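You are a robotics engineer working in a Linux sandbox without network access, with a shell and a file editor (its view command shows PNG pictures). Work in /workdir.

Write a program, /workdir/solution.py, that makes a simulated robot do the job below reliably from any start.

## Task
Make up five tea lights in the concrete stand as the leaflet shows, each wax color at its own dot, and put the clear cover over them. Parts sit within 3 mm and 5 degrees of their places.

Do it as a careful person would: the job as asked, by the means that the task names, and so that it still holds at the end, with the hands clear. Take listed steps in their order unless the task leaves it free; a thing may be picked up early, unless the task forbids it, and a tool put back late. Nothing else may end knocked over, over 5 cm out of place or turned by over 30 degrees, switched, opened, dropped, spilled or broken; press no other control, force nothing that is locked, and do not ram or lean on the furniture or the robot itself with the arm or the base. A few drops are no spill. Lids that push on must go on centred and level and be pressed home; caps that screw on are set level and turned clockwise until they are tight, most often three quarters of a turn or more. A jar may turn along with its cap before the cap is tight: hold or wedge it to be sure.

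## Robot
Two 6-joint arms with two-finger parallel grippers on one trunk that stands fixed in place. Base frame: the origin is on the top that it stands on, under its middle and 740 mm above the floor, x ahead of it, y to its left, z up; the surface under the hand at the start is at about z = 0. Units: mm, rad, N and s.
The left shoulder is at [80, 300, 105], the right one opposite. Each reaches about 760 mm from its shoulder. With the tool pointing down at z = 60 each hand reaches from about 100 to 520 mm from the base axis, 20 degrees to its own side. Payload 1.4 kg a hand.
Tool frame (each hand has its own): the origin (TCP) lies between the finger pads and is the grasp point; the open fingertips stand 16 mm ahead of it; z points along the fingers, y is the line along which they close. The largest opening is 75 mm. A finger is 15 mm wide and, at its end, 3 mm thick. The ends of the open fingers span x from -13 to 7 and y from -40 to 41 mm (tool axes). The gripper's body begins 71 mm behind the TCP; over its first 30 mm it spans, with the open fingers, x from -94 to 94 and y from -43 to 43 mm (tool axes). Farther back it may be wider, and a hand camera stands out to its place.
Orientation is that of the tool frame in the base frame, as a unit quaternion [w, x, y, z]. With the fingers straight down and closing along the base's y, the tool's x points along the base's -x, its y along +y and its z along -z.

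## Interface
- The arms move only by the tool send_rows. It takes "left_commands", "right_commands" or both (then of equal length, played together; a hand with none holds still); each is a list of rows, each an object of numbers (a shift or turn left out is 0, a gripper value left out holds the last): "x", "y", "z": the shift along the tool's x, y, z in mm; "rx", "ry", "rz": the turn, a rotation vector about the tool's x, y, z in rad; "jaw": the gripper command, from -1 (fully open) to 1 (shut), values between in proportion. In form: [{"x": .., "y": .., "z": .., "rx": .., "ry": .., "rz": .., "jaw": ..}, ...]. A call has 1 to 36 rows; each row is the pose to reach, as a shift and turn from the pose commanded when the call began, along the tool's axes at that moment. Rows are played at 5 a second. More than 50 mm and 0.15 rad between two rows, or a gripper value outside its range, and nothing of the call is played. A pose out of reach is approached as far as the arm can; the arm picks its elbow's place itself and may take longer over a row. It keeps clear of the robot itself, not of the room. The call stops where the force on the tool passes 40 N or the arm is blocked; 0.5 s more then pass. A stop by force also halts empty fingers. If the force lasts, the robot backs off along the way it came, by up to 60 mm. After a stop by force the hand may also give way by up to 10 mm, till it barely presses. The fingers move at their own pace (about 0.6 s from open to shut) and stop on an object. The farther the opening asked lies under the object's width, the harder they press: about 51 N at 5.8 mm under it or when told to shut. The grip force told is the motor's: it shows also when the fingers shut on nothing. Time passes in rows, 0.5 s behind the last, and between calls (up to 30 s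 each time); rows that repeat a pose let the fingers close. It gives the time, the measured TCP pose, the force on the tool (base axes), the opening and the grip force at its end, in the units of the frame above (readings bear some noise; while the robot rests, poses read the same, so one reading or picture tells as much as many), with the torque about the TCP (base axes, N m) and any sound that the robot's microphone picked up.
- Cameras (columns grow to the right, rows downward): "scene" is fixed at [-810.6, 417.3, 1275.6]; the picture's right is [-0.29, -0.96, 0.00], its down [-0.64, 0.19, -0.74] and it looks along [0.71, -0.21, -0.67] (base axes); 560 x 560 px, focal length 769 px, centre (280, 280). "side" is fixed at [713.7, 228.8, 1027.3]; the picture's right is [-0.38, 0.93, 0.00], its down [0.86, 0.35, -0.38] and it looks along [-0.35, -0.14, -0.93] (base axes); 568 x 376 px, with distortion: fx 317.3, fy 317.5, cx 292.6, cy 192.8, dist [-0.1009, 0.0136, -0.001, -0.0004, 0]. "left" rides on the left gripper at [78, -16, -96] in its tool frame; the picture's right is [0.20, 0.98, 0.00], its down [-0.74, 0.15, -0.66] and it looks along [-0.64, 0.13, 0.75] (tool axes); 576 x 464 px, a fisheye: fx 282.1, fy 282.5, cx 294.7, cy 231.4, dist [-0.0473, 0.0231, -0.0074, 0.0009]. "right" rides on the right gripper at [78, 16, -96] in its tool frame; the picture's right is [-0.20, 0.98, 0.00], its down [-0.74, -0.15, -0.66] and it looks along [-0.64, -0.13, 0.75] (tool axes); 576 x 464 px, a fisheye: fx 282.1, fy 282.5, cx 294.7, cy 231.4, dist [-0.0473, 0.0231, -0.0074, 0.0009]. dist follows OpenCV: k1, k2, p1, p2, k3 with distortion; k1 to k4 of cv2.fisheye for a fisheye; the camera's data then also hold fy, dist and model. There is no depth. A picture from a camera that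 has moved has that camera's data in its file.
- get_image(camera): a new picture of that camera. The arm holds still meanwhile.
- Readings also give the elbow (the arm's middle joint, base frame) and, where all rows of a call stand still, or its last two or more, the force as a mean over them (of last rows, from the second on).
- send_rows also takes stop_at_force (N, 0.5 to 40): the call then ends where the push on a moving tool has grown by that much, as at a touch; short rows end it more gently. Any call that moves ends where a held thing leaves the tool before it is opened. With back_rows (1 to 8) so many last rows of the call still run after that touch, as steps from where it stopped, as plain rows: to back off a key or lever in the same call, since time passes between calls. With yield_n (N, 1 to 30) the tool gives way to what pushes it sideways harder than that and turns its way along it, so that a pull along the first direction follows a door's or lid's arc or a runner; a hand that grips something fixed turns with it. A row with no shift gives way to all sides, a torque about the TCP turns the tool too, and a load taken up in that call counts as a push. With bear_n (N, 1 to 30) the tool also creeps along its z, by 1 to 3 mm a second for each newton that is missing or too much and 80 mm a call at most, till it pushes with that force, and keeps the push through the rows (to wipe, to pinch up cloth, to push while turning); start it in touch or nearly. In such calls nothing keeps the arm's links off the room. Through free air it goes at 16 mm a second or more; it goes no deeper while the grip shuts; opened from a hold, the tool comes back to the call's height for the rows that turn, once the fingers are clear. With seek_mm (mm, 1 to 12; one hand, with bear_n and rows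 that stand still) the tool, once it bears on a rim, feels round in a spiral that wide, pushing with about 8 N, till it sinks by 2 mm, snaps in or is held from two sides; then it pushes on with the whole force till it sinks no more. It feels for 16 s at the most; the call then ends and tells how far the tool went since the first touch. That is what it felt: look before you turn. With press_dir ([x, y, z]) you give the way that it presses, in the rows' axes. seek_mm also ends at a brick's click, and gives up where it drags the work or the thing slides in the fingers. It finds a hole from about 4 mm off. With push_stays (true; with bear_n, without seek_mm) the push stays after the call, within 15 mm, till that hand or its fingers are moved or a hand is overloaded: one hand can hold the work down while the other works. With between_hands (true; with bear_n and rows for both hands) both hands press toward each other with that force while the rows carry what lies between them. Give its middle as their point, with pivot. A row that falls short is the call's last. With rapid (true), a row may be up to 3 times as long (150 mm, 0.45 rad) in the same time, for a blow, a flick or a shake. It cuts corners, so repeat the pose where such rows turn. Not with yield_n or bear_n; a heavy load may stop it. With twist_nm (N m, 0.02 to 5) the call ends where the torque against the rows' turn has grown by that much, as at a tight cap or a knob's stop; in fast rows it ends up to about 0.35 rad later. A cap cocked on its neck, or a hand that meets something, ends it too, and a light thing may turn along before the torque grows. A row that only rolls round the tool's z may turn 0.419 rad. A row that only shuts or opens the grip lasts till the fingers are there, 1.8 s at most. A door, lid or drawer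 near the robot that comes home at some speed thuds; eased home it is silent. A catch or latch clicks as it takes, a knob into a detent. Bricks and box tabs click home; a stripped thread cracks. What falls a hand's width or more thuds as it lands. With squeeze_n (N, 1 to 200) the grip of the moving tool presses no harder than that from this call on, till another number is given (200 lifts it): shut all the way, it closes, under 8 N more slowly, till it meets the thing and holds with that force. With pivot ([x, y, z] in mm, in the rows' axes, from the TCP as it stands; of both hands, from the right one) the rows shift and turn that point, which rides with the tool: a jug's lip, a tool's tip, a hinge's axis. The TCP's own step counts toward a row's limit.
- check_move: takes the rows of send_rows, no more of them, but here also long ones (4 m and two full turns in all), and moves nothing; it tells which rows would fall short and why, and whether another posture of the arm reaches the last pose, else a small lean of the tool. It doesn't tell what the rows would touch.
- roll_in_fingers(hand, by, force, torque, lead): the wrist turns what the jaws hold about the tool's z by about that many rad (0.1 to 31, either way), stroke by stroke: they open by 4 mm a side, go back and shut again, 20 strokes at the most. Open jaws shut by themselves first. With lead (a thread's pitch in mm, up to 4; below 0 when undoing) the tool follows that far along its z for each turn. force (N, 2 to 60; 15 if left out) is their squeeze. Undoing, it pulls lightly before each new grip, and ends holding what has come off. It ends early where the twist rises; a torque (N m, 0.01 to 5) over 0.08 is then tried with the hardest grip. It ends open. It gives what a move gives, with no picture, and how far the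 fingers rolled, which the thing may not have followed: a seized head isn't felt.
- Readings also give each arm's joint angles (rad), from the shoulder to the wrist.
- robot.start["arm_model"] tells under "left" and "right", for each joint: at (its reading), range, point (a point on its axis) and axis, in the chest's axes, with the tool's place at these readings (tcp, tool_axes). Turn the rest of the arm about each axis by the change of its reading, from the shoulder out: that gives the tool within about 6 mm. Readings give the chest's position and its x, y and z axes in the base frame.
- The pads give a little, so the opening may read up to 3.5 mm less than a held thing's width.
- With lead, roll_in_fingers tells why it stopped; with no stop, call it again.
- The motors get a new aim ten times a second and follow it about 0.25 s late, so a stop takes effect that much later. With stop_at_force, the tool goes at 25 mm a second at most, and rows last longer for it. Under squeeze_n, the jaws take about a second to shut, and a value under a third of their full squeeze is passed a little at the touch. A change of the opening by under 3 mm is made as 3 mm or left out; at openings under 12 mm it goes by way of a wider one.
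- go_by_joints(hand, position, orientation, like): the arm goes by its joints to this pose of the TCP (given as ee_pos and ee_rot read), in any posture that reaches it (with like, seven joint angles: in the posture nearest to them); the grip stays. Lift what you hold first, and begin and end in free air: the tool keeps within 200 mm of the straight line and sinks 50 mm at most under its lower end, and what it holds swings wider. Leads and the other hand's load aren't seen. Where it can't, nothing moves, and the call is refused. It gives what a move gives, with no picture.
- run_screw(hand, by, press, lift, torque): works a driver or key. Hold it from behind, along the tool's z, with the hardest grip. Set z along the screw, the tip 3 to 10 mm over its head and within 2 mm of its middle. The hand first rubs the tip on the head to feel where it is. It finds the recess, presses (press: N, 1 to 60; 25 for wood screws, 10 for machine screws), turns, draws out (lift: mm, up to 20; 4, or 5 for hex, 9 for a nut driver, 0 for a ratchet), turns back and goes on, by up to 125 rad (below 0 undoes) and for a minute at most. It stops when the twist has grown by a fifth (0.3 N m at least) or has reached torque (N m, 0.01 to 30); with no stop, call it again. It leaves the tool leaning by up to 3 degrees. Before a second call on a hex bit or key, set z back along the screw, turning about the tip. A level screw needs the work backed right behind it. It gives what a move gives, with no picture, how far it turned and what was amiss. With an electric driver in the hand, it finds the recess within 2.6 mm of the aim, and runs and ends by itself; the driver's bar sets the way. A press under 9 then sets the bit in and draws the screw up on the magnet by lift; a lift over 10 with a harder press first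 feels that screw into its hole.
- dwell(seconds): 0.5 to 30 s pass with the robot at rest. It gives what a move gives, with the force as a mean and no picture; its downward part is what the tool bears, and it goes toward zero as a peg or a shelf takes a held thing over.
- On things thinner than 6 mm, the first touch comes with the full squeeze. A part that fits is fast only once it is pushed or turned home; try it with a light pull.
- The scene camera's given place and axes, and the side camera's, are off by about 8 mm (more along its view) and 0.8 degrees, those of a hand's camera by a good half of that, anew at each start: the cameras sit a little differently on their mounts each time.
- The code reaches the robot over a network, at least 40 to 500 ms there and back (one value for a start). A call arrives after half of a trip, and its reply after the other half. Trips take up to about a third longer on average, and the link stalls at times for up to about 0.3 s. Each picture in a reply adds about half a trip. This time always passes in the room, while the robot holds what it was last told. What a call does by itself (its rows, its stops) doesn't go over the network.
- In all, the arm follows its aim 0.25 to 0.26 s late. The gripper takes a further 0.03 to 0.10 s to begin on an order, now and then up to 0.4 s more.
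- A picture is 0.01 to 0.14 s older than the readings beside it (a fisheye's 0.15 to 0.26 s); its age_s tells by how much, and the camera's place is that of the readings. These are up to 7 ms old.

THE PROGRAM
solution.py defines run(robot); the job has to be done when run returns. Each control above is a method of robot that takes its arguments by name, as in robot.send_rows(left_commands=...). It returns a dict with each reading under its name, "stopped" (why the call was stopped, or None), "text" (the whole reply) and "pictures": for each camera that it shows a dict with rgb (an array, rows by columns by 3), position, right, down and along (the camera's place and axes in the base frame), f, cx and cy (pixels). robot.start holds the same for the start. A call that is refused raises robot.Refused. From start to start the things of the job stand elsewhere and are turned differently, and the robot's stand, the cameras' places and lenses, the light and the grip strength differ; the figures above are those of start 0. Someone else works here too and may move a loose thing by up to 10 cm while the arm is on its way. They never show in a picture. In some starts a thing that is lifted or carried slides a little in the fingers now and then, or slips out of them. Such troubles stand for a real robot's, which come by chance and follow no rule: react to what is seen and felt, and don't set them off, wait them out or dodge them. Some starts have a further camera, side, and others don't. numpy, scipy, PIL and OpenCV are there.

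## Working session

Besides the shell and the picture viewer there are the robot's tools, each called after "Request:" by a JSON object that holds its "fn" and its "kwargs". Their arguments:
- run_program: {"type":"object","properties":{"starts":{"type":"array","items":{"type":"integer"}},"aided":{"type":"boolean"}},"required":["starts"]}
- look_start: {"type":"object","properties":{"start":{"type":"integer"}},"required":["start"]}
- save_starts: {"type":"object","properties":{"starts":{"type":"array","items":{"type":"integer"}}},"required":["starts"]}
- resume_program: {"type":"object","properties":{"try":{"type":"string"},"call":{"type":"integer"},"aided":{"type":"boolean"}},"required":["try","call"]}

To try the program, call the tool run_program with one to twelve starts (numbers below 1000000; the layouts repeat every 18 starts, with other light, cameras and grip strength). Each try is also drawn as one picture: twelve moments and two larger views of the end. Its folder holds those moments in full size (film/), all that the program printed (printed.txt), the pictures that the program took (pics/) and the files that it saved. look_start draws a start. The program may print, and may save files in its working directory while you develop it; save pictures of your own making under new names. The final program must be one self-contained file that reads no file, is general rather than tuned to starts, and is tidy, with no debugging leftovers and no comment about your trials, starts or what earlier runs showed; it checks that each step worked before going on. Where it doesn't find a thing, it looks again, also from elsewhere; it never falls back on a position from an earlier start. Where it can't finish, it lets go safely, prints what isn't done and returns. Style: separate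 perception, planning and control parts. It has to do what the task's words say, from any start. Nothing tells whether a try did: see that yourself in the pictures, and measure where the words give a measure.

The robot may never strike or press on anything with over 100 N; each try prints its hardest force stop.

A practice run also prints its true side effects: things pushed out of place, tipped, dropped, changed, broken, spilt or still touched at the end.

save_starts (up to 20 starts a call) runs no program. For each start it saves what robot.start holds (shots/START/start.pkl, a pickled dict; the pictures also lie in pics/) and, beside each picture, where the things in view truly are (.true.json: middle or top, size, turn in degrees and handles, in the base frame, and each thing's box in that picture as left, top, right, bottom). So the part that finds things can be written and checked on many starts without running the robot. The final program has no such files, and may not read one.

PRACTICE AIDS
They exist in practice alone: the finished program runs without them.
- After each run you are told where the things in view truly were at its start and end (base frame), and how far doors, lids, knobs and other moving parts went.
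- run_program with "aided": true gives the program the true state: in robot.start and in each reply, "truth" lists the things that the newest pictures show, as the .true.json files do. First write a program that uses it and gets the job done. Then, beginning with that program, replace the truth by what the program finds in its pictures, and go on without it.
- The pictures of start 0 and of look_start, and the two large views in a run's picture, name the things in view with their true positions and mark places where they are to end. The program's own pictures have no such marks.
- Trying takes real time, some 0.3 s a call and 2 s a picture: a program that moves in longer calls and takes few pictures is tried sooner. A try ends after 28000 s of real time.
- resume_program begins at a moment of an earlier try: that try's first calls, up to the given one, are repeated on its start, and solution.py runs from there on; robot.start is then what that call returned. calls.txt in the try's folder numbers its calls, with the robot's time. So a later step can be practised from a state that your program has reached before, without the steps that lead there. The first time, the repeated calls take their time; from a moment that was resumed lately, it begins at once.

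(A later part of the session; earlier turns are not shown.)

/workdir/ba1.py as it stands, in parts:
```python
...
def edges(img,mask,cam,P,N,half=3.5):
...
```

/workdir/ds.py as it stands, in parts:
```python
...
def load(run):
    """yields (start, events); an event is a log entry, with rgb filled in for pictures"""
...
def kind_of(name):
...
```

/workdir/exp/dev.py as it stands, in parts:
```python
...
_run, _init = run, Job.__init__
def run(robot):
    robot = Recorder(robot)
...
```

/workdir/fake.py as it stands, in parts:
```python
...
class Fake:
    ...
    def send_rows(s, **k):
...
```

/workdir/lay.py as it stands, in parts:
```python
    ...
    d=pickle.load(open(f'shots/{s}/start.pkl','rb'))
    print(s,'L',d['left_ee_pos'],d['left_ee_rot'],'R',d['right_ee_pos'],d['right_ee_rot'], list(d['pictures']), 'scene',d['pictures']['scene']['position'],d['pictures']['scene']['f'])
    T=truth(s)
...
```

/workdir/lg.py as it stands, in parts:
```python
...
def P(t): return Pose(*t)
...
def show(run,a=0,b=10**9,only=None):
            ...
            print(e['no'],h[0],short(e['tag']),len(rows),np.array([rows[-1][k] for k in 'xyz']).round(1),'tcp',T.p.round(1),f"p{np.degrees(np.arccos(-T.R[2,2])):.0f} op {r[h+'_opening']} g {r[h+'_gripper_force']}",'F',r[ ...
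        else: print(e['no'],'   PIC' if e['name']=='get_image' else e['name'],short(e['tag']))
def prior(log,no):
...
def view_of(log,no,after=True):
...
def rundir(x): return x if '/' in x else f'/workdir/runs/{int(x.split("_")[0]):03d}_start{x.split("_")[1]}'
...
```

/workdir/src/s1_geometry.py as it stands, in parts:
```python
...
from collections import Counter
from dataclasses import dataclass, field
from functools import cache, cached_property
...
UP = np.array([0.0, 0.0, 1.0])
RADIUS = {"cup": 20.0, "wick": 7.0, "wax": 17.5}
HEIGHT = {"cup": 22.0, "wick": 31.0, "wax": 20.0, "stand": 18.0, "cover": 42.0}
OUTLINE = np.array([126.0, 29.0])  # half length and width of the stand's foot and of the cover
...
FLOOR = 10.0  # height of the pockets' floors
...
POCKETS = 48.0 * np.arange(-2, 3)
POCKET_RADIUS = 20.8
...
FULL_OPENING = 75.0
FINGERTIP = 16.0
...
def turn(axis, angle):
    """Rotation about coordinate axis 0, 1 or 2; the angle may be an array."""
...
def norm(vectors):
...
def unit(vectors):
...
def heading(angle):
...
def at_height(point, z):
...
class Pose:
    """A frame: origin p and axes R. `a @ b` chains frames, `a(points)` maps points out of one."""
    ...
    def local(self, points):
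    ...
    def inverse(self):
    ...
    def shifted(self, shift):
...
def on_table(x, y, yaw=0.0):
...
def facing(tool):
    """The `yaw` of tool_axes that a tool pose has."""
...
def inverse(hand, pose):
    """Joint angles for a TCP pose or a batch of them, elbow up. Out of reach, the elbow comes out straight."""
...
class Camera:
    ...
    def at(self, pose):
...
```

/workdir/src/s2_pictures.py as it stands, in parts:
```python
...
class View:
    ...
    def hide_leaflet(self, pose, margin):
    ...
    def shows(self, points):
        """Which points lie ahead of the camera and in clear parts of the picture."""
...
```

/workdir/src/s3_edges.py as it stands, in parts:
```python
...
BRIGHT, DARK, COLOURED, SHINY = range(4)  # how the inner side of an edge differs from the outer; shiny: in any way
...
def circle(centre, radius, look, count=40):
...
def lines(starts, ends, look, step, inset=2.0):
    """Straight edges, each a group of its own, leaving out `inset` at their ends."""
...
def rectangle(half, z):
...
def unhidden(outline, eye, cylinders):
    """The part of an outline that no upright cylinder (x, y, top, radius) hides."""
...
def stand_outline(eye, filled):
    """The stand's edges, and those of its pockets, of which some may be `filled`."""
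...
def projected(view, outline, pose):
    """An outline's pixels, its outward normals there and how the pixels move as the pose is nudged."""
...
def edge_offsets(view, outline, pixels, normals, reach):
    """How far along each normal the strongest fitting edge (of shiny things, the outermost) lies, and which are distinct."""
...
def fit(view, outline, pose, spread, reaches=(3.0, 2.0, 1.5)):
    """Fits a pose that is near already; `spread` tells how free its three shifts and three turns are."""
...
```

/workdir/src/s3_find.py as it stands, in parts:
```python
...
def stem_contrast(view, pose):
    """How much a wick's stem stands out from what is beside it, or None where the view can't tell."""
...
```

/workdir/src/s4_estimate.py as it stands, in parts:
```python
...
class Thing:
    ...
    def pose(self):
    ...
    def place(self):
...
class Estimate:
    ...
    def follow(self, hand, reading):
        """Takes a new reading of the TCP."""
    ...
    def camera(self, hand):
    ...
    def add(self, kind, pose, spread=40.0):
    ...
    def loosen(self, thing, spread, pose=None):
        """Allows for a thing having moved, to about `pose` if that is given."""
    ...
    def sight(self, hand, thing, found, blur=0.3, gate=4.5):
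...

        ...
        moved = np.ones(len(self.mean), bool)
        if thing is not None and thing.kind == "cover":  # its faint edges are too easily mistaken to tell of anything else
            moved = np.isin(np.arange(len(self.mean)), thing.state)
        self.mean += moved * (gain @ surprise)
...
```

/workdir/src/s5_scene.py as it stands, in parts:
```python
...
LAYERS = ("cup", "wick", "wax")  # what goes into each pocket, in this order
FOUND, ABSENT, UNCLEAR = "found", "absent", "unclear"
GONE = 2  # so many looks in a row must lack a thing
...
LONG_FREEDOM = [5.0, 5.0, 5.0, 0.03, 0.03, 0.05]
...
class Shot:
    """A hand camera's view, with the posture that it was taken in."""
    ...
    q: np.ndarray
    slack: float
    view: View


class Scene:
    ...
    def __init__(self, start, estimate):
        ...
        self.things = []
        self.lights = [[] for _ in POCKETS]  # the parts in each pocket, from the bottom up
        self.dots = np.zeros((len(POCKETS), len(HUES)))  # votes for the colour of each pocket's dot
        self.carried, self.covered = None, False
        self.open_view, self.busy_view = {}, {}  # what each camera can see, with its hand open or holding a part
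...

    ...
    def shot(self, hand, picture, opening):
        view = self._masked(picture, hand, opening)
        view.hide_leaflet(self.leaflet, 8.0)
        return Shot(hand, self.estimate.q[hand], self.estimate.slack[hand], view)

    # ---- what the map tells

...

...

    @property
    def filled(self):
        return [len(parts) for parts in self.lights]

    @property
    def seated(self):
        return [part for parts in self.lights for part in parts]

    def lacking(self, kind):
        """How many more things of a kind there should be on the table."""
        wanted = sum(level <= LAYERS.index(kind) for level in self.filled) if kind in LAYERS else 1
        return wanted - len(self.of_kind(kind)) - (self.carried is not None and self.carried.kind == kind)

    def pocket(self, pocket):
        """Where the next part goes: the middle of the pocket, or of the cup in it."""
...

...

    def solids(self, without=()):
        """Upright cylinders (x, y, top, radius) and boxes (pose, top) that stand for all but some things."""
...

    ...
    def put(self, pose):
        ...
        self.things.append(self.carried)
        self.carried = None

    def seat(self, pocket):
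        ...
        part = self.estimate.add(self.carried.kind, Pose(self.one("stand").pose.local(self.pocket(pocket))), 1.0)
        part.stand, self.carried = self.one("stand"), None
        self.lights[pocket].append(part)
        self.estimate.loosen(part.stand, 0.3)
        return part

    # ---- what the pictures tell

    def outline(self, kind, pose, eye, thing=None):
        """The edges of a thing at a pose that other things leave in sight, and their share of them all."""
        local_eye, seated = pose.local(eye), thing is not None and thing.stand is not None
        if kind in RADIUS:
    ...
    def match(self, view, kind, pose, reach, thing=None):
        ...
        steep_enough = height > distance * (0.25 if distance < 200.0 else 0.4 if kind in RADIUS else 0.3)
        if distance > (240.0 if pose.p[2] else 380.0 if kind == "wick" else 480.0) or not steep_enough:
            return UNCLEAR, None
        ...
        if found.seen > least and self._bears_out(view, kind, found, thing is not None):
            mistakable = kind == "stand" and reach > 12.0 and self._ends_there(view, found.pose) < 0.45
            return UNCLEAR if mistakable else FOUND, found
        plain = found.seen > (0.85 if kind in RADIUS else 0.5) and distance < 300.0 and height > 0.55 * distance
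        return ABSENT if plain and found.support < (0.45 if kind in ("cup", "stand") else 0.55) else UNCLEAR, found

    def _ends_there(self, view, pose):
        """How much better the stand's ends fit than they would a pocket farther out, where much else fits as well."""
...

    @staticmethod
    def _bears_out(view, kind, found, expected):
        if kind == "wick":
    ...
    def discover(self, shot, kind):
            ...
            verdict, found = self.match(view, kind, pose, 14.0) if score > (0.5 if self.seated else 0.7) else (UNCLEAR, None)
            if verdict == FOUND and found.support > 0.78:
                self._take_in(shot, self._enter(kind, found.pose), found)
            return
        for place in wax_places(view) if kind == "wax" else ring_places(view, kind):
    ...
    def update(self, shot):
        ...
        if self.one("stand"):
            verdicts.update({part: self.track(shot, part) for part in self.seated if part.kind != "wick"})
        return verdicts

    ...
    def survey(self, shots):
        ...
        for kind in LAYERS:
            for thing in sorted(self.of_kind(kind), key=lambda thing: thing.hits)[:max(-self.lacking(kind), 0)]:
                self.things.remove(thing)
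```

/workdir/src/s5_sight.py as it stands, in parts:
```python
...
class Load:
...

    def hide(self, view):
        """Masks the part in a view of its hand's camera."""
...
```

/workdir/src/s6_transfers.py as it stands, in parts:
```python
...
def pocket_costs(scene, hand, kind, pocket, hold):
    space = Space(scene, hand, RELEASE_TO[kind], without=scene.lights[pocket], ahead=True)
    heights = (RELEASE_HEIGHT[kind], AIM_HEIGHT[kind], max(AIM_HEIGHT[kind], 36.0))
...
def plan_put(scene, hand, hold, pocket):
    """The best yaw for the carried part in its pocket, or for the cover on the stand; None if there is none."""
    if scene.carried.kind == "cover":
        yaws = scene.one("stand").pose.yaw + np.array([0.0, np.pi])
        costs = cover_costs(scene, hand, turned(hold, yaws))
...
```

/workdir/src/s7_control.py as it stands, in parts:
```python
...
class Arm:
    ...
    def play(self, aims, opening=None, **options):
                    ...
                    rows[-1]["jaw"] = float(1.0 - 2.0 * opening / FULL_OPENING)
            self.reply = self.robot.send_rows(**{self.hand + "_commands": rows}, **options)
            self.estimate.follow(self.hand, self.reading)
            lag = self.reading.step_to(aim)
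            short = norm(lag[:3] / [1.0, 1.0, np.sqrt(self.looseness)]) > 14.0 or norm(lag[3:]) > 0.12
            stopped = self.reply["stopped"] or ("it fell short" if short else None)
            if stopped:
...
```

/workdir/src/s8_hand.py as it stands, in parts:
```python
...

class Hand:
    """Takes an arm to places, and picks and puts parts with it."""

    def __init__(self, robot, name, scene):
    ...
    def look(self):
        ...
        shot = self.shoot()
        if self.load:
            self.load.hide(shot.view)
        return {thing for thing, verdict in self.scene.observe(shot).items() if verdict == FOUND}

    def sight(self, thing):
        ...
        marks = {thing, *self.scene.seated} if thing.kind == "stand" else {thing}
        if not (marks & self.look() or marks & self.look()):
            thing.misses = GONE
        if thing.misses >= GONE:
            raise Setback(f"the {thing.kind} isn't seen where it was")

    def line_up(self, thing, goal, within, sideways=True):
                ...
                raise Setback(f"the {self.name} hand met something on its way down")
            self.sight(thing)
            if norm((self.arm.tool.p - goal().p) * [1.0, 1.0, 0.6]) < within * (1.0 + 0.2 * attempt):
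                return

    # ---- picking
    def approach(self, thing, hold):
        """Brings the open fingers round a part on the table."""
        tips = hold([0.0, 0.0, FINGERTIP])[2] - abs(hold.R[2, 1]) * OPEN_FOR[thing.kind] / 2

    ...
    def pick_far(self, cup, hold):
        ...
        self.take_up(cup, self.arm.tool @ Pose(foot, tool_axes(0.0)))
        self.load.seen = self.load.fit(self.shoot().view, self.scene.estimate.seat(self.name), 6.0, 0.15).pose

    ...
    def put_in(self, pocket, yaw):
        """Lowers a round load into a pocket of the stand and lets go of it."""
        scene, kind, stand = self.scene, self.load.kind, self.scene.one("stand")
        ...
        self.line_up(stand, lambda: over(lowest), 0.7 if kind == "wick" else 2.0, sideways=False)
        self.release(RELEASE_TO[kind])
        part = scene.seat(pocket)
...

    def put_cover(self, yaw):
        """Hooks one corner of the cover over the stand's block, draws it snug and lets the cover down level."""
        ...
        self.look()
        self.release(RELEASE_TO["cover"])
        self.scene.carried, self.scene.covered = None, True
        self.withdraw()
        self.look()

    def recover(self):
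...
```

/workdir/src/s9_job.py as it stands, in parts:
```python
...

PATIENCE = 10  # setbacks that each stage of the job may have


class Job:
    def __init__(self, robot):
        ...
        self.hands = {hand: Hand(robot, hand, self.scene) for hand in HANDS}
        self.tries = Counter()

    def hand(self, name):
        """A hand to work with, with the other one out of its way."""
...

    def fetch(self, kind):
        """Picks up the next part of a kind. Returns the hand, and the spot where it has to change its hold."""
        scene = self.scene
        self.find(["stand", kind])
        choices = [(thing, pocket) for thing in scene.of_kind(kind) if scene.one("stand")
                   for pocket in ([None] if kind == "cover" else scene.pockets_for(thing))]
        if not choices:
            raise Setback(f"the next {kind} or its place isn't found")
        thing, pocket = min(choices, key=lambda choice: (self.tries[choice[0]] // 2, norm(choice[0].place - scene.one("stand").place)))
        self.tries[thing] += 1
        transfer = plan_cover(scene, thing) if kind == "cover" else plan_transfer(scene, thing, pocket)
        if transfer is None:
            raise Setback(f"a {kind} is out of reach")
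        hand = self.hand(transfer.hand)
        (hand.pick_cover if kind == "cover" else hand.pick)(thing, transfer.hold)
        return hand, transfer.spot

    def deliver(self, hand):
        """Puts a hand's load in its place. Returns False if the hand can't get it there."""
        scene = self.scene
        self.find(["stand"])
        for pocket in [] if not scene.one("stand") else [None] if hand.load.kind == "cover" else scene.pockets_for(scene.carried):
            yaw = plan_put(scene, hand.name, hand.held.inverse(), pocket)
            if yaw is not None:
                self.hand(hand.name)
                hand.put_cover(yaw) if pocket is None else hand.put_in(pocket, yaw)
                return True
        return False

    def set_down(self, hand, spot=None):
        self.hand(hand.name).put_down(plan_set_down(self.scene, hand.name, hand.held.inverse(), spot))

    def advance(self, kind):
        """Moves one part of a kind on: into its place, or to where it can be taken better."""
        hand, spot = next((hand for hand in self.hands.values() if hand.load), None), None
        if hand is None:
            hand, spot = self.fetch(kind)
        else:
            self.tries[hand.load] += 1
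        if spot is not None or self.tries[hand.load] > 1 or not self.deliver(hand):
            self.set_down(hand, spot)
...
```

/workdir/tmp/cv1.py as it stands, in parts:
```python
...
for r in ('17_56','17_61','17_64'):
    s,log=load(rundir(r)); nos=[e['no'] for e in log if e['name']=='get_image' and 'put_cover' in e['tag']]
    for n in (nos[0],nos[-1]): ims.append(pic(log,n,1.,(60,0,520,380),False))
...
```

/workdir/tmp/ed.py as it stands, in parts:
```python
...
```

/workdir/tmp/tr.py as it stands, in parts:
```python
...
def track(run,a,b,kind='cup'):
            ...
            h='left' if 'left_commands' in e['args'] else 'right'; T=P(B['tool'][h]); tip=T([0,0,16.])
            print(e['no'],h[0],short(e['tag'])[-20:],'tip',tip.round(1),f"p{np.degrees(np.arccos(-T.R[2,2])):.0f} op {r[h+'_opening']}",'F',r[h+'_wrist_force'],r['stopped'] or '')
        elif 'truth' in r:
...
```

View /workdir/tmp/m.png

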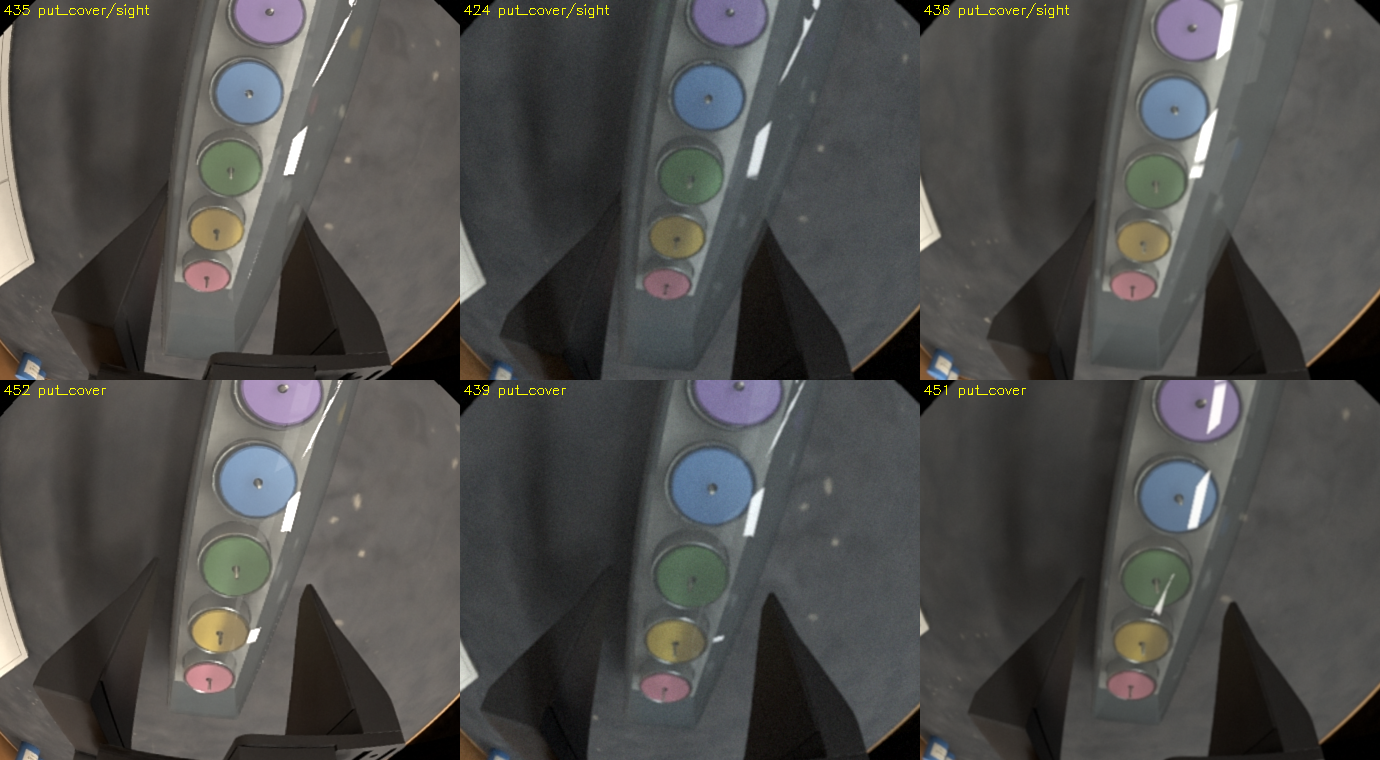

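```bash
cd /workdir/tmp && cat > cv2_.py <<'E'
from lg import *
def top_outline(): 
    top=rectangle(OUTLINE-.3,42.); return lines(np.roll(top,1,0),top,BRIGHT,4.,5.)
for r in ('17_56','17_57','17_58','17_59','17_61','17_63','17_64'):
    s,log=load(rundir(r)); nos=[e['no'] for e in log if e['name']=='get_image' and ('put_cover' in e['tag'] or 'pick_cover/take_up' in e['tag'])]
    out=[]
    for n in (nos[0],nos[1],nos[-2],nos[-1]):
        h,v,B=view_of(log,n); o=top_outline()
        if B['load']: T=v.camera.pose@P(B['load'][1])
        else:
            T=on_table(*[x for k,c,x,*_ in B['things'] if k=='stand'][0]).shifted(8*UP); 
            if T.R[:,0]@(v.camera.pose.p-T.p)>0: T=T@Pose(R=turn(2,np.pi))
        if T.R[:,0]@(v.camera.pose.p-T.p)>0: T=T@Pose(R=turn(2,np.pi))
        o=o[v.shows(T(o.points))]; px,nr,mv=projected(v,o,T); off,dist=edge_offsets(v,o,px,nr,7.)
        mm=off/np.abs(np.einsum('np,npk,nk->n',nr,mv[...,:3],np.cross(o.tangents,UP)@T.R.T))
        g=[]
        for k in np.unique(o.group):
            m=(o.group==k); med=np.median(mm[m&dist]) if (m&dist).any() else 99; g.append(f"{m.sum()}:{med:.1f}/{(dist&(np.abs(mm-med)<.8))[m].mean():.1f}")
        out.append(' '.join(g))
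    print(r,h[0],' | '.join(out))
E
python3 cv2_.py
```

```text
17_56 l 12:-0.5/0.2 46:1.1/0.1 38:-1.2/0.3 | 12:-0.5/0.2 46:-1.5/0.2 38:-1.2/0.3 | 12:-0.5/0.2 46:-3.4/0.1 38:-1.2/0.4 | 12:-6.9/0.2 58:-3.3/0.4 53:-0.4/0.5
17_57 l 12:3.6/0.2 47:-0.7/0.9 40:-1.7/0.5 | 12:-9.9/0.4 47:-0.3/0.5 40:-1.9/0.6 | 12:-4.4/0.4 47:-1.2/0.5 40:-1.9/0.6 | 12:-7.7/0.4 58:-0.5/0.4 53:-2.4/0.5
17_58 l 12:-1.1/0.0 47:1.3/0.2 39:-1.3/0.4 | 12:-11.7/0.1 47:0.7/0.0 39:-1.0/0.5 | 12:-3.9/0.0 47:-2.7/0.2 39:-0.6/0.6 | 12:-6.0/0.2 59:-4.1/0.3 54:0.6/0.6
17_59 l 12:99.0/0.0 47:-1.2/0.1 39:-0.4/0.3 | 12:99.0/0.0 47:-3.6/0.2 39:-1.2/0.5 | 12:99.0/0.0 47:-3.5/0.3 39:-0.7/0.5 | 12:99.0/0.0 58:-4.1/0.2 53:-0.6/0.6
17_61 l 12:-7.5/0.0 45:-1.2/0.1 39:-1.4/0.4 | 12:-7.4/0.0 45:-2.7/0.2 39:-1.3/0.4 | 12:9.1/0.2 45:-2.8/0.3 39:-0.7/0.5 | 12:-8.8/0.2 58:-3.0/0.3 53:-1.3/0.7
17_63 l 12:4.3/0.0 46:-2.8/0.1 39:-0.7/0.7 | 12:-14.1/0.5 46:-3.7/0.3 39:-0.6/0.4 | 12:-14.9/0.1 47:-4.1/0.3 39:-0.7/0.4 | 12:5.3/0.1 58:-3.8/0.2 53:-1.9/0.4
17_64 l 12:7.1/0.2 47:-0.5/0.1 39:-0.1/0.1 | 12:8.8/0.1 47:-3.9/0.2 39:-0.6/0.3 | 12:9.0/0.1 48:-4.2/0.3 39:-0.5/0.4 | 12:99.0/0.0 60:-3.7/0.2 55:0.2/0.6
```

```bash
cd /workdir/tmp && cat > ch1.py <<'E'
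from ed import sub
# --- soft self gap
sub('s6_pl','''        itself = np.min([own_arm, own_base - 8.0, sphere_gaps(centres, radii, *self.other_arm)], 0) - SELF_GAP
        return np.min([(np.min(gaps, 0) - self.radii).min(1), fixture_gaps(self.scene.leaflet, centres, radii), itself], 0)''',
'''        itself = np.minimum(own_arm, own_base - 8.0)
        return np.min([(np.min(gaps, 0) - self.radii).min(1), fixture_gaps(self.scene.leaflet, centres, radii),
                       np.maximum(itself - SELF_GAP, itself / 3.0), sphere_gaps(centres, radii, *self.other_arm) - SELF_GAP], 0)''')
sub('s6_pl',"SELF_GAP = 22.0  # the robot keeps this far from itself, and stalls rather than come nearer","SELF_GAP = 22.0  # the robot keeps up to this far from itself, and stalls rather than come nearer")
# --- failed holds
sub('s4_','''    misses: int = 0  # how many of the latest looks lacked it
''','''    misses: int = 0  # how many of the latest looks lacked it
    tried: list = field(default_factory=list)  # hands and holds that failed to take it from its place
''')
sub('s6_tr','''    """Costs of taking a part from a place on the table. A low camera sees it badly."""
    eye = hold.p + hold.R @ scene.estimate.seat(hand).p
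    return table_costs(scene, hand, thing, place, hold) + 0.4 * np.maximum(52.0 - eye[:, 2], 0.0)
''','''    """Costs of taking a part from a place on the table. A low camera sees it badly."""
    eye = hold.p + hold.R @ scene.estimate.seat(hand).p
    failures = repeat_costs(hand, thing, hold) if norm(place - thing.place) < 1.0 else 0.0
    return table_costs(scene, hand, thing, place, hold) + 0.4 * np.maximum(52.0 - eye[:, 2], 0.0) + failures
''')
sub('s6_tr','''def take_costs(''','''def repeat_costs(hand, thing, hold):
    """Costs of holds that are like those that have failed."""
    unlike = [((hold.R - failed.R) ** 2).sum((1, 2)) for name, failed in thing.tried if name == hand]
    return sum(1.0 + 4.0 * np.exp(-2.0 * difference) for difference in unlike)


def take_costs(''')
sub('s6_tr','take + 0.06 * abs(along), cover','take + repeat_costs(hand, cover, hold) + 0.06 * abs(along), cover')
sub('s5_sc','''        self.things.remove(thing)
        self.carried = thing
''','''        self.things.remove(thing)
        self.carried, thing.tried = thing, []
''')
sub('s5_sc',"thing.votes, thing.hits, thing.misses = 0.0 * thing.votes, 0.0, 0\n","""if norm(thing.place - pose.p) > 10.0:
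            thing.tried = []
        self.estimate.loosen(thing, spread, pose)
        thing.votes, thing.hits, thing.misses = 0.0 * thing.votes, 0.0, 0
""")
sub('s5_sc','''        self.estimate.loosen(thing, spread, pose)
        if norm''','''        if norm''')
# --- wick stem
sub('s5_sc','''        if found.seen > least and self._bears_out(view, kind, found, thing is not None):''','''        if found.seen > least and self._bears_out(view, kind, found, thing):''')
sub('s5_sc','''    def _bears_out(view, kind, found, expected):
        if kind == "wick":
            stem = stem_contrast(view, found.pose)
            return found.support > 0.75 and (stem is None or stem > 0.06)
        if kind in RADIUS and not expected:''','''    def _bears_out(view, kind, found, thing):
        """Whether a fit is a thing of its kind. One that isn't expected has to look the part in more than its edges."""
        if kind == "wick":
            known = thing and (thing.stand or thing.hits > 1.0 and norm(found.pose.p - thing.place) < 4.0)
            stem = None if known else stem_contrast(view, found.pose)
            return found.support > (0.65 if known else 0.75) and (stem is None or stem > 0.06)
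        if kind in RADIUS and not thing:''')
sub('s3_ed','''        return unhidden(circle(0.6 * UP, 7.1, BRIGHT, 24), eye, [(0.0, 0.0, HEIGHT[kind], 2.0)])
''','''        disc = unhidden(circle(0.6 * UP, 7.1, SHINY if seated else BRIGHT, 24), eye, [(0.0, 0.0, HEIGHT[kind], 2.0)])
        return seen_through(disc, eye, 20.0 * UP, RADIUS["cup"] - 2.0) if seated else disc
''')
sub('s3_ed','''def part_outline(''','''def seen_through(outline, eye, centre, radius):
    """The part of an outline that shows through a level round opening above it."""
    crossings = outline.points + (eye - outline.points) * (centre[2] - outline.points[:, 2:]) / (eye[2] - outline.points[:, 2:])
    return outline[norm(crossings - centre) < radius]


def part_outline(''')
sub('s3_ed','''            at_rim = dot.points + (eye - dot.points) * (HEIGHT["stand"] - FLOOR) / (eye[2] - FLOOR)
            outline += dot[norm(at_rim[:, :2] - [along, 0.0]) < POCKET_RADIUS - 2.5]
''','''            outline += seen_through(dot, eye, np.array([along, 0.0, HEIGHT["stand"]]), POCKET_RADIUS - 2.5)
''')
E
python3 ch1.py && sed -i 's/o=part_outline(.wick.,eye); pts.*$/o2=part_outline("wick",eye,True)/; s/^sheet.*//' wk1.py && python3 wk1.py; python3 r2.py 12 13 17 8 0
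```

```text
37
[[ 2.    7.4  21.   22.   22.   22.   22.  ]
 [ 0.    0.8   1.    1.    1.    1.    1.  ]
 [ 0.    0.58  0.86  0.86  0.9   0.91  0.95]
 [ 0.    0.03  0.31  0.6   0.87  1.31  2.35]
 [-0.19 -0.15 -0.08  0.01  0.05  0.18  0.26]
 [ 0.   37.73 62.96 63.98 64.84 66.51 68.82]]
12 |l3/0.1 l3/0.2 l3/0.2 l3/0.1 l3/0.3 |l3/0.1 l3/0.0 l3/0.2 l3/0.1 l27/4.2 |l3/0.2 l3/0.2 r45/13.3R175,50 l3/0.2 l3/0.1 8
13 |l3/0.1 l3/0.2 l3/0.1 l3/0.1 l3/0.3 |l3/0.1 l3/0.0 l3/0.0 l3/0.0 l3/0.0 |l3/0.2 NONE l3/0.8 r24/3.8 r3/1.9 cover l9/0.8 6
17 |l3/0.1 l3/0.3 l39/4.1R375,425 l36/3.4R375,425 l30/6.4F375,425 |l3/0.1 l3/0.5 l3/0.1 l3/0.1 l0/2.0 |l3/0.3 l3/0.2 l3/0.2 l3/0.3 l9/1.4 cover l3/0.2 11
8 |l3/0.2 r27/4.4 l24/4.2 l36/3.9R425,200 l40/7.3F450,275 |r3/0.3 r3/0.3 l3/0.6 r3/0.1 l3/0.1 |r3/0.9 r3/0.1 r3/0.1 l3/0.1 l3/1.1 cover r3/0.1 15
0 |l15/3.3 l6/1.2 l36/3.4R125,-25 r42/6.2R125,-25 r58/9.2F225,-25 |l27/4.3 r3/0.8 r3/0.3 l3/0.2 r36/3.4R400,-225 |r24/3.8 l21/3.3 l3/1.1 r3/0.2 r3/0.3 cover r6/0.7 16
```

```bash
cd /workdir/tmp && python3 - <<'E'
from ed import sub
sub('s6_pl','np.array([75.0])','np.array([62.0])')
E
python3 r2.py 12 13 3 7; cat > st2.py <<'E'
"""stand end supports in all sightings, right and displaced by whole pockets"""
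from lg import *
class S: 
    filled=None
R={0:[],1:[],2:[]}
for run in sorted(glob.glob('/workdir/runs/017_*')):
    if run.endswith('55'): continue
    s,log=load(run); prev=0
    for e in log[::3]:
        B=e.get('after')
        if e['name']!='get_image' or not B or e['no']<45: continue
        st=[t for t in B['things'] if t[0]=='stand' and not t[4]]; tr=[t for t in e['reply'].get('truth',[]) if kind_of(t['name'])=='stand']
        if not st or not tr or norm(st[0][2][:2]-tr[0]['centre'][:2])>13: continue
        h,v,B=view_of(log,e['no']); 
        if B['load']: Load(B['load'][0],P(B['load'][1])).hide(v)
        for k,sg in ((0,0),(1,1),(1,-1)):
            T=on_table(*st[0][2])@Pose([48.*sg,0,0]); eye=T.local(v.camera.pose.p); d=norm(eye)
            if d>480 or eye[2]<.3*d: continue
            o=stand_outline(eye,B['filled']); f=fit(v,o,T,LONG_FREEDOM,(4.,3.,2.,1.5))
            if f.seen<.14 or f.support<.6 or len(f.outline)<30: continue
            ends=[fit(v,o[end*o.points[:,0]>74],f.pose,[.5]*3+[.001]*3,(2.,)) for end in (-1,1)]
            R[k].append(min([x.support for x in ends if x.seen>.35],default=2))
for k in (0,1):
    a=np.array(R[k]); print(k,len(a),'unseen',(a==2).sum(),np.percentile(a[a<2],[0,1,5,25,50,75,95,100]).round(2))
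E
python3 st2.py
```

```text
12 |l3/0.1 l3/0.2 l3/0.2 l3/0.1 l3/0.3 |l3/0.1 l3/0.0 l3/0.2 l3/0.1 l27/4.2 |l3/0.2 l3/0.2 r45/13.3R175,50 l3/0.2 l3/0.1 7
13 |l3/0.1 l3/0.2 l3/0.1 l3/0.1 l3/0.3 |l3/0.1 l3/0.0 l3/0.0 l3/0.0 l3/0.0 |l3/0.2 l3/1.3 l3/0.8 r24/3.8 r3/1.9 cover l9/0.8 6
3 |l3/0.1 l3/0.3 l3/0.1 l3/0.2 l3/0.1 |l3/0.0 l3/0.1 l3/0.1 l3/0.0 l3/0.0 |l3/0.5 l3/0.5 l3/0.0 r21/3.6 r3/2.0 cover l3/0.2 7
7 |l3/0.2 l3/0.3 l3/0.2 l3/0.4 l40/7.3F425,450 |l3/0.2 l9/1.5 l3/0.0 l3/0.1 l3/0.2 |l3/0.2 l3/0.2 l3/0.2 l3/0.3 r6/1.5 7
0 438 unseen 14 [0.25 0.58 0.68 0.79 0.87 0.94 0.99 1.  ]
1 592 unseen 14 [0.   0.   0.05 0.1  0.18 0.6  0.83 1.  ]
```

```bash
cd /workdir/tmp && cat > ch2.py <<'E'
from ed import sub
# --- stand ends
sub('s5_sc','''            mistakable = kind == "stand" and reach > 12.0 and self._ends_there(view, found.pose) < 0.45
            return UNCLEAR if mistakable else FOUND, found
''','''            return self._judge_ends(view, found.pose, reach > 12.0) if kind == "stand" else FOUND, found
''')
t=open('/workdir/src/s5_scene.py').read(); a=t.index('    def _ends_there'); b=t.index('    @staticmethod\n    def _bears_out')
sub('s5_sc',t[a:b],'''    def _judge_ends(self, view, pose, mistakable):
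        """The verdict on a stand by its ends, as the rest of it fits as well when it is a pocket off."""
        def end_fit(end, beyond):
            tried = pose @ Pose(end * beyond * heading(0.0))
            outline = stand_outline(tried.local(view.camera.pose.p), self.filled)
            return fit(view, outline[end * outline.points[:, 0] > 74.0], tried, [0.5] * 3 + [0.001] * 3, (2.0,))

        ends = {end: found.support for end in (-1.0, 1.0) if (found := end_fit(end, 0.0)).seen > 0.35}
        if min(ends.values(), default=1.0) < 0.25:
            return ABSENT
        rivals = {end: end_fit(end, POCKETS[3]) for end in ends if mistakable}
        margins = [ends[end] - rival.support for end, rival in rivals.items() if rival.seen > 0.35]
        return UNCLEAR if mistakable and min(margins, default=0.0) < 0.53 else FOUND

''')
sub('s5_sc','''            if verdict == FOUND and found.support > 0.78:
''','''            if verdict == FOUND and found.support > 0.78:
                self.dots[np.equal(self.filled, 0)] = 0.0
''')
# --- stacks
sub('s5_sc','''        self.lights = [[] for _ in POCKETS]  # the parts in each pocket, from the bottom up
''','''        self.stacks = {pocket: [] for pocket in [*range(len(POCKETS)), ON_TOP]}  # the parts in the stand, from the bottom up
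''')
sub('s5_sc','self.carried, self.covered = None, False','self.carried = None')
sub('s5_sc','''FOUND, ABSENT, UNCLEAR =''','''ON_TOP = "top"  # stands for a pocket where the cover's place is meant
FOUND, ABSENT, UNCLEAR =''')
sub('s5_sc','return [len(parts) for parts in self.lights]','return [len(self.stacks[pocket]) for pocket in range(len(POCKETS))]')
sub('s5_sc','for parts in self.lights for part in parts','for parts in self.stacks.values() for part in parts')
sub('s5_sc','''        wanted = sum(level <= LAYERS.index(kind) for level in self.filled) if kind in LAYERS else 1
''','''        wanted = 1 if kind == "stand" else len(self.pockets_without(kind))
''')
sub('s5_sc','''    def lacking(self, kind):''','''    def pockets_without(self, kind):
        pockets = range(len(POCKETS)) if kind in LAYERS else [ON_TOP]
        return [pocket for pocket in pockets if all(part.kind != kind for part in self.stacks[pocket])]

    def lacking(self, kind):''')
t=open('/workdir/src/s5_scene.py').read(); a=t.index('    def pocket(self'); b=t.index('    def solids(')
sub('s5_sc',t[a:b],'''    def middle(self, pocket):
        return self.one("stand").pose([0.0 if pocket == ON_TOP else POCKETS[pocket], 0.0, 0.0])

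    def pocket(self, pocket):
        """Where the next part goes: the middle of the pocket, or of the cup in it."""
        return at_height(self.stacks[pocket][0].place, 0.0) if self.stacks[pocket] else self.middle(pocket)

    def pockets_for(self, thing):
        """The pockets that lack a part; a wax blank has only the one with its colour."""
        pockets = self.pockets_without(thing.kind)
        if thing.kind == "wax":
            blanks = [thing] + [blank for blank in self.of_kind("wax") if blank is not thing]
            likeness = unit(np.array([blank.votes for blank in blanks])) @ unit(self.dots[pockets]).T
            pockets = [pockets[k] for row, k in zip(*linear_sum_assignment(-likeness)) if row == 0 and likeness[0, k] > 0.3]
        return pockets

''')
sub('s5_sc','''        part.stand, self.carried = self.one("stand"), None
        self.lights[pocket].append(part)
        self.estimate.loosen(part.stand, 0.3)
        return part
''','''        part.stand, self.carried = self.one("stand"), None
        self.stacks[pocket].append(part)
        self.estimate.loosen(part.stand, 0.3)
        return part

    def unseat(self, pocket, thing):
        """The top part of a pocket is carried again, as the thing that it was on the table."""
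        self.stacks[pocket].pop()
        self.carried = thing
''')
sub('s5_sc','''        if distance > (240.0 if pose.p[2] else 380.0 if kind == "wick" else 480.0) or not steep_enough:''',
'''        if distance > (240.0 if pose.p[2] and kind in RADIUS else 380.0 if kind == "wick" else 480.0) or not steep_enough:''')
sub('s5_sc','''            verdicts.update({part: self.track(shot, part) for part in self.seated if part.kind != "wick"})
''','''            in_sight = [part for parts in self.stacks.values() for part in parts if part.kind == "cup" or part is parts[-1]]
            verdicts.update({part: self.track(shot, part) for part in in_sight})
''')
sub('s4_','''        if thing is not None and thing.kind == "cover":  # its faint edges are too easily mistaken to tell of anything else
            moved''','''        if thing is not None and thing.faint:
            moved''')
sub('s4_','''    @property
    def lift(self):''','''    @property
    def faint(self):
        """Whether its edges are too easily mistaken to tell of anything but its own place."""
        return self.kind == "cover" or (self.kind == "wick" and self.stand is not None)

    @property
    def lift(self):''')
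# --- leaflet refit
sub('s5_sc','''    slack: float
    view: View
''','''    slack: float
    view: View
    with_leaflet: np.ndarray  # the view's mask as it is with the leaflet left in
''')
sub('s5_sc','''        view.hide_leaflet(self.leaflet, 8.0)
        return Shot(hand, self.estimate.q[hand], self.estimate.slack[hand], view)
''','''        shot = Shot(hand, self.estimate.q[hand], self.estimate.slack[hand], view, view.clear.copy())
        view.hide_leaflet(self.leaflet, 8.0)
        return shot
''')
sub('s5_sc','''            for thing in sorted(self.of_kind(kind), key=lambda thing: thing.hits)[:max(-self.lacking(kind), 0)]:
                self.things.remove(thing)
''','''            for thing in sorted(self.of_kind(kind), key=lambda thing: thing.hits)[:max(-self.lacking(kind), 0)]:
                self.things.remove(thing)
        if len(shots) > 15 and self.one("stand"):
            for shot in shots:
                shot.view.clear = shot.with_leaflet
            self.place_leaflet([shot.view for shot in shots])
''')
sub('s6_tr','without=scene.lights[pocket]','without=scene.stacks[pocket]')
sub('s6_tr','''    if scene.carried.kind == "cover":
        yaws =''','''    if pocket == ON_TOP:
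        yaws =''')
# --- load
sub('s5_si','''    def hide(self''','''    def follow(self, view, seat):
        """Takes it in if a view plainly shows a round part to have slid."""
        if self.kind in RADIUS:
            found = self.fit(view, seat, 2.0, 0.15)
            if found.support > 0.82 and norm(found.pose.p - self.seen.p) > 1.7:
                self.seen = found.pose

    def hide(self''')
sub('s7_','''            self.reply = self.robot.send_rows(**{self.hand + "_commands": rows}, **options)
''','''            try:
                self.reply = self.robot.send_rows(**{self.hand + "_commands": rows}, **options)
            except self.robot.Refused as refusal:
                return f"refused: {refusal}"
''')
sub('s8_','''        if self.load:
            self.load.hide(shot.view)
        return''','''        if self.load:
            self.load.follow(shot.view, self.scene.estimate.seat(self.name))
            self.load.hide(shot.view)
        return''')
sub('s8_','''        if not (marks & self.look() or marks & self.look()):
            thing.misses = GONE
        if thing.misses >= GONE:
            raise Setback(f"the {thing.kind} isn't seen where it was")
''','''        hold = self.load and self.load.seen
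        if not (marks & self.look() or marks & self.look()):
            thing.misses = GONE
        if thing.misses >= GONE:
            raise Setback(f"the {thing.kind} isn't seen where it was")
        if self.load and self.load.seen is not hold:
            raise Setback(f"the {self.load.kind} has slid in the fingers")
''')
sub('s8_','''        """Brings the open fingers round a part on the table."""
        tips =''','''        """Brings the open fingers round a part on the table, or in the stand."""
        mark = thing.stand or thing
        tips =''')
sub('s8_','''        self.sight(thing)
        self.line_up(thing, lambda: above(HEIGHT[thing.kind] + 5.0 - tips), 2.0)
        self.line_up(thing, lambda: above(0.0), 1.2, sideways=False)
''','''        self.sight(mark)
        self.line_up(mark, lambda: above(HEIGHT[thing.kind] + 5.0 - tips), 2.0)
        self.line_up(mark, lambda: above(0.0), 1.2, sideways=False)
''')
sub('s8_',', 6.0, 0.15).pose',', 6.0, 4.0).pose')
sub('s8_','''        """Lowers a round load into a pocket of the stand and lets go of it."""''','''        """Lowers a round load into a pocket of the stand."""''')
t=open('/workdir/src/s8_hand.py').read(); a=t.index('        self.release(RELEASE_TO[kind])'); b=t.index('    def put_cover(')
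sub('s8_',t[a:b],'\n')
sub('s8_','''        self.release(RELEASE_TO["cover"])
        self.scene.carried, self.scene.covered = None, True
        self.withdraw()
        self.look()
''','''
    def sits_well(self, part, pocket):
        """Whether the camera shows a part seated at its place, from above it or from either side behind."""
        start = self.arm.tool
        for shift in COVER_VIEWS if part.kind == "cover" else PART_VIEWS:
            if any(shift):
                with suppress(Setback):
                    self.go(start.shifted(turn(2, facing(start)) @ shift), FULL_OPENING)
                    self.arm.glide(self.arm.tool)
            if part in self.look() and self.scene.one("stand") and norm((part.place - self.scene.middle(pocket))[:2]) < 2.8:
                return True
        return False

    def leave(self, pocket, may_retake):
        """Lets go of the load in its place. Returns whether it sits well; if not, it may be taken out again."""
        load, thing, tool = self.load, self.scene.carried, self.arm.tool
        self.release(RELEASE_TO[load.kind])
        part = self.scene.seat(pocket)
        hold = tool.shifted(UP - part.place)
        self.withdraw()
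        if self.sits_well(part, pocket):
            return True
        print(f"The {part.kind} isn't seen to sit well in the stand.")
        if may_retake:
            self.approach(part, hold)
            self.grasp(part.kind)
            self.load = load
            self.scene.unseat(pocket, thing)
            self.withdraw()
        return False
''')
sub('s8_','''

class Hand:''','''
PART_VIEWS = [(0.0, 0.0, 0.0), (-12.0, -15.0, 8.0), (-12.0, 15.0, 8.0)]  # shifts of the hand: ahead, to its left, up
COVER_VIEWS = [(-85.0, -45.0, 25.0), (-85.0, 45.0, 25.0)]


class Hand:''')
sub('s1_','from dataclasses','from contextlib import suppress\nfrom dataclasses')
t=open('/workdir/src/s9_job.py').read(); a=t.index('    def fetch('); b=t.index('def run(robot)')
sub('s9_',t[a:b],'''    def fetch(self, kind):
        """Picks up the next part of a kind. Returns the hand, and the spot where it has to change its hold."""
        scene = self.scene
        self.find(["stand", kind])
        stand = scene.one("stand")
        choices = [(thing, pocket) for thing in scene.of_kind(kind) if stand for pocket in scene.pockets_for(thing)]
        if not choices:
            raise Setback(f"the next {kind} or its place isn't found")
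        thing, pocket = min(choices, key=lambda choice: (self.tries[choice[0]] // 2, norm(choice[0].place - stand.place)))
        self.tries[thing] += 1
        transfer = plan_cover(scene, thing) if kind == "cover" else plan_transfer(scene, thing, pocket)
        if transfer is None:
            self.survey((norm(CELLS - thing.place) < 80.0) * 1.0, 2)
            raise Setback(f"a {kind} is out of reach")
        hand = self.hand(transfer.hand)
        thing.tried.append((transfer.hand, transfer.hold))
        (hand.pick_cover if kind == "cover" else hand.pick)(thing, transfer.hold)
        return hand, transfer.spot

    def deliver(self, hand):
        """Puts a hand's load in its place. It stays in the hand if it can't get there or doesn't sit well."""
        scene, kind = self.scene, hand.load.kind
        self.find(["stand"])
        for pocket in scene.pockets_for(scene.carried) if scene.one("stand") else []:
            yaw = plan_put(scene, hand.name, hand.held.inverse(), pocket)
            if yaw is not None:
                self.hand(hand.name)
                hand.put_cover(yaw) if pocket == ON_TOP else hand.put_in(pocket, yaw)
                self.tries[kind, pocket] += 1
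                self.unsure.add((kind, pocket))
                if hand.leave(pocket, self.tries[kind, pocket] <= RETAKES) or hand.load:
                    self.unsure.remove((kind, pocket))
                return

    def set_down(self, hand, spot=None):
        self.hand(hand.name).put_down(plan_set_down(self.scene, hand.name, hand.held.inverse(), spot))

    def advance(self, kind):
        """Moves one part of a kind on: into its place, or to where it can be taken better."""
        hand, spot = next((hand for hand in self.hands.values() if hand.load), None), None
        if hand is None:
            hand, spot = self.fetch(kind)
        else:
            self.tries[hand.load] += 1
        if spot is None and self.tries[hand.load] <= 2:
            self.deliver(hand)
        if hand.load:
            self.set_down(hand, spot)

    def persist(self, step, done, patience):
        """Repeats a step till something is done, recovering from setbacks. Returns whether it got done."""
        setbacks, upset = 0, False
        for _ in range(4 * patience):
            try:
                for hand in self.hands.values() if upset else ():
                    hand.recover()
                upset = False
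                if done() or setbacks > patience:
                    break
                step()
            except Setback as setback:
                print(f"Setback: {setback}.")
                setbacks, upset = setbacks + 1, True
        return done()

    def clear_hands(self):
        for hand in sorted(self.hands.values(), key=lambda hand: (not hand.load, hand.parked)):
            if hand.load:
                self.set_down(hand)
            hand.park()

    def run(self):
        scene = self.scene
        self.find(list(HEIGHT))
        for kind in (*LAYERS, "cover"):
            if not self.persist(lambda: self.advance(kind), lambda: not scene.pockets_without(kind), PATIENCE):
                break
        if not self.persist(self.clear_hands, lambda: all(hand.parked and not hand.load for hand in self.hands.values()), 3):
            print("Not done: the hands aren't back at rest.")
        for kind in (*LAYERS, "cover"):
            if scene.pockets_without(kind):
                print(f"Not done: {len(scene.pockets_without(kind))} x {kind} isn't in place.")
        for kind, pocket in self.unsure:
            print(f"Not confirmed: the {kind} at place {pocket} of the stand.")


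''')
sub('s9_','''        self.tries = Counter()
''','''        self.tries = Counter()
        self.unsure = set()  # kinds and pockets of the parts that were left in the stand but not seen to sit well
''')
sub('s9_','''PATIENCE = 10  # setbacks that each stage of the job may have
''','''PATIENCE = 12  # setbacks that each stage of the job may have
RETAKES = 2  # how often a part that sits badly is taken out of the stand again
''')
E
python3 ch2.py; cd ..; grep -n "lights\|covered\|_ends_there\|pocket is None" src/*.py exp/dev.py tmp/simscene.py tmp/r2.py lg.py; sed -n '/def put_in/,/def sits_well/p' src/s8_hand.py | head -40; cd tmp; python3 r2.py 3; python3 sv1.py 1 2>&1 | tail -22 | cut -c1-200
```

```text
src/s1_geometry.py:1:"""Make up five tea lights in the concrete stand and put the clear cover over them.
    def put_in(self, pocket, yaw):
        """Lowers a round load into a pocket of the stand."""
        scene, kind, stand = self.scene, self.load.kind, self.scene.one("stand")

        def over(height):
            return self.carrying(Pose(scene.pocket(pocket) + height * UP, turn(2, yaw)))

        self.go(over(CARRY_HEIGHT[kind]))
        self.sight(stand)
        self.line_up(stand, lambda: over(AIM_HEIGHT[kind]), 0.8)
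        lowest = RELEASE_HEIGHT[kind]
        if kind == "wax":
            lowest = max(lowest, FLOOR + HEIGHT["cup"] + 2.0 - over(0.0)([[-7.5, 0.0, 14.7], [4.9, 0.0, 16.7]])[:, 2].min())
        self.line_up(stand, lambda: over(lowest), 0.7 if kind == "wick" else 2.0, sideways=False)

    def put_cover(self, yaw):
        """Hooks one corner of the cover over the stand's block, draws it snug and lets the cover down level."""
        stand = self.scene.one("stand")

        def over(height, aside=0.0, tilt=0.0):
            frame = on_table(*stand.place[:2], yaw + wrap(stand.pose.yaw - yaw, np.pi))
            return self.carrying(frame @ Pose((aside, aside, height), turn(0, -tilt)))

        self.go(over(CARRY_HEIGHT["cover"]))
        self.sight(stand)
        self.line_up(stand, lambda: over(CARRY_HEIGHT["cover"] - 4.0), 1.5)
        self.line_up(stand, lambda: over(AIM_HEIGHT["cover"], 2.0, 0.07), 1.0)
        self.arm.glide(over(13.0, 2.0, 0.07), sideways=False)
        self.look()
        self.arm.glide(over(12.0, -1.5, 0.07))
        self.look()
        self.arm.glide(over(7.0, -1.0))
        self.look()

    def sits_well(self, part, pocket):
3 |l3/0.1 l3/0.3 l3/0.1 l3/0.2 l3/0.1 |l3/0.0 l3/0.1 l3/0.1 l3/0.0 l3/0.0 |l3/0.5 l3/0.5 l3/0.0 r21/3.6 r3/2.0 cover l3/0.2 6
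10_11 dx 25~4 dy 2 MISS [('cup', [766.0, -20.0]), ('wick', [693.0, -103.0])] ;10_17 dx 5~4 dy -1 MISS [('wick', [13.0, 153.0])] ;10_3 dx -4~4 dy -0 ;10_5 dx 27~4 dy -1 ;11_2 dx 1~4 dy -1 ;11_9 dx -8~5
```

```bash
cd /workdir/tmp && python3 sv1.py 1 017 2>&1 | tail -3 | cut -c1-700; cd .. && cat > exp/inj.py <<'E'
import random
_put_in, _put_cover, _pocket, _sits = Hand.put_in, Hand.put_cover, Scene.pocket, Hand.sits_well
INJ = dict(off=np.zeros(3), done=set(), n=Counter())
def pocket(self, k): return _pocket(self, k) + INJ['off']
def put_in(self, k, yaw):
    kind = self.load.kind; rng = random.Random(int(self.robot.start['left_ee_pos'][0] * 10) + k * 7 + len(kind))
    keep = dict(RELEASE_HEIGHT)
    if (kind, k) not in INJ['done']:
        INJ['done'].add((kind, k)); INJ['n'][kind] += 1; n = INJ['n'][kind]; a = rng.randrange(8) * np.pi / 4
        size = {'cup': 2.2 if n in (1, 3, 5) else 0, 'wick': 3.5 if n == 2 else 0, 'wax': 2.5 if n in (4, 5) else 0}[kind]
        if kind == 'wax' and n == 5: RELEASE_HEIGHT['wax'] = 32.
        INJ['off'] = size * heading(facing(self.carrying(Pose(R=turn(2, yaw)))) + a)
        if size: print('INJ', kind, k, size, round(np.degrees(a)))
    try: _put_in(self, k, yaw)
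    finally: INJ['off'] = np.zeros(3); RELEASE_HEIGHT.update(keep)
def put_cover(self, yaw):
    seen = self.load.seen; INJ['n']['cover'] += 1; n = INJ['n']['cover']
    if n == 1:
        a = int(self.robot.start['left_ee_pos'][0] * 10) % 4
        self.load.seen = seen @ Pose(5.5 * heading(a * np.pi / 2)); print('INJ cover', a)
    try: _put_cover(self, yaw)
    finally:
        if self.load: self.load.seen = seen
def sits_well(self, part, k):
    if part.kind != 'cover': return _sits(self, part, k)
    start = self.arm.tool; ok = _sits(self, part, k); print('cover verdict', ok)
    for shift in COVER_VIEWS + [(0., -75., 25.), (0., 75., 25.)]:
        with suppress(Setback):
            self.go(start.shifted(turn(2, facing(start)) @ shift), FULL_OPENING); self.arm.glide(self.arm.tool); self.shoot()
    mid = self.scene.middle(k); at = lambda z: Pose(mid + z * UP - start.R @ [-1., 0., FINGERTIP], start.R)
    with suppress(Setback):
        self.go(at(80.), 30.); self.arm.glide(at(66.)); self.look(); got = self.arm.glide(at(45.), sideways=False)
        print('probe', got, self.arm.tool([-1., 0., FINGERTIP])[2].round(1), self.arm.reply[self.name + '_wrist_force']); self.shoot(); self.arm.travel([at(75.)])
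    return INJ['n']['cover'] > 1
Scene.pocket, Hand.put_in, Hand.put_cover, Hand.sits_well = pocket, put_in, put_cover, sits_well
E
python3 build.py exp/dev.py exp/inj.py && python3 -c "import solution"
```

```text
17_55 dx -9~4 dy -4 MISS [('cup', [513.0, -6.0])] FALSE [('cup', [397.0, 23.0], 0.8), ('cover', [337.0, -139.0], 0.7)] ;17_57 dx -3~4 dy -3 ;17_59 dx 28~4 dy -2 ;17_61 dx -10~4 dy 3 MISS [('cup', [552.0, 386.0])] FALSE [('cup', [561.0, 357.0], 0.5), ('cover', [451.0, 118.0], 1.5)] ;17_63 dx -11~4 dy -0 MISS [('cup', [305.0, 317.0])] FALSE [('cup', [277.0, 297.0], 0.5)] ;17_65 dx 23~4 dy 2 MISS [('cup', [338.0, 21.0])] FALSE [('cup', [320.0, -8.0], 1.3)] ;
solution.py 2372 lines
```

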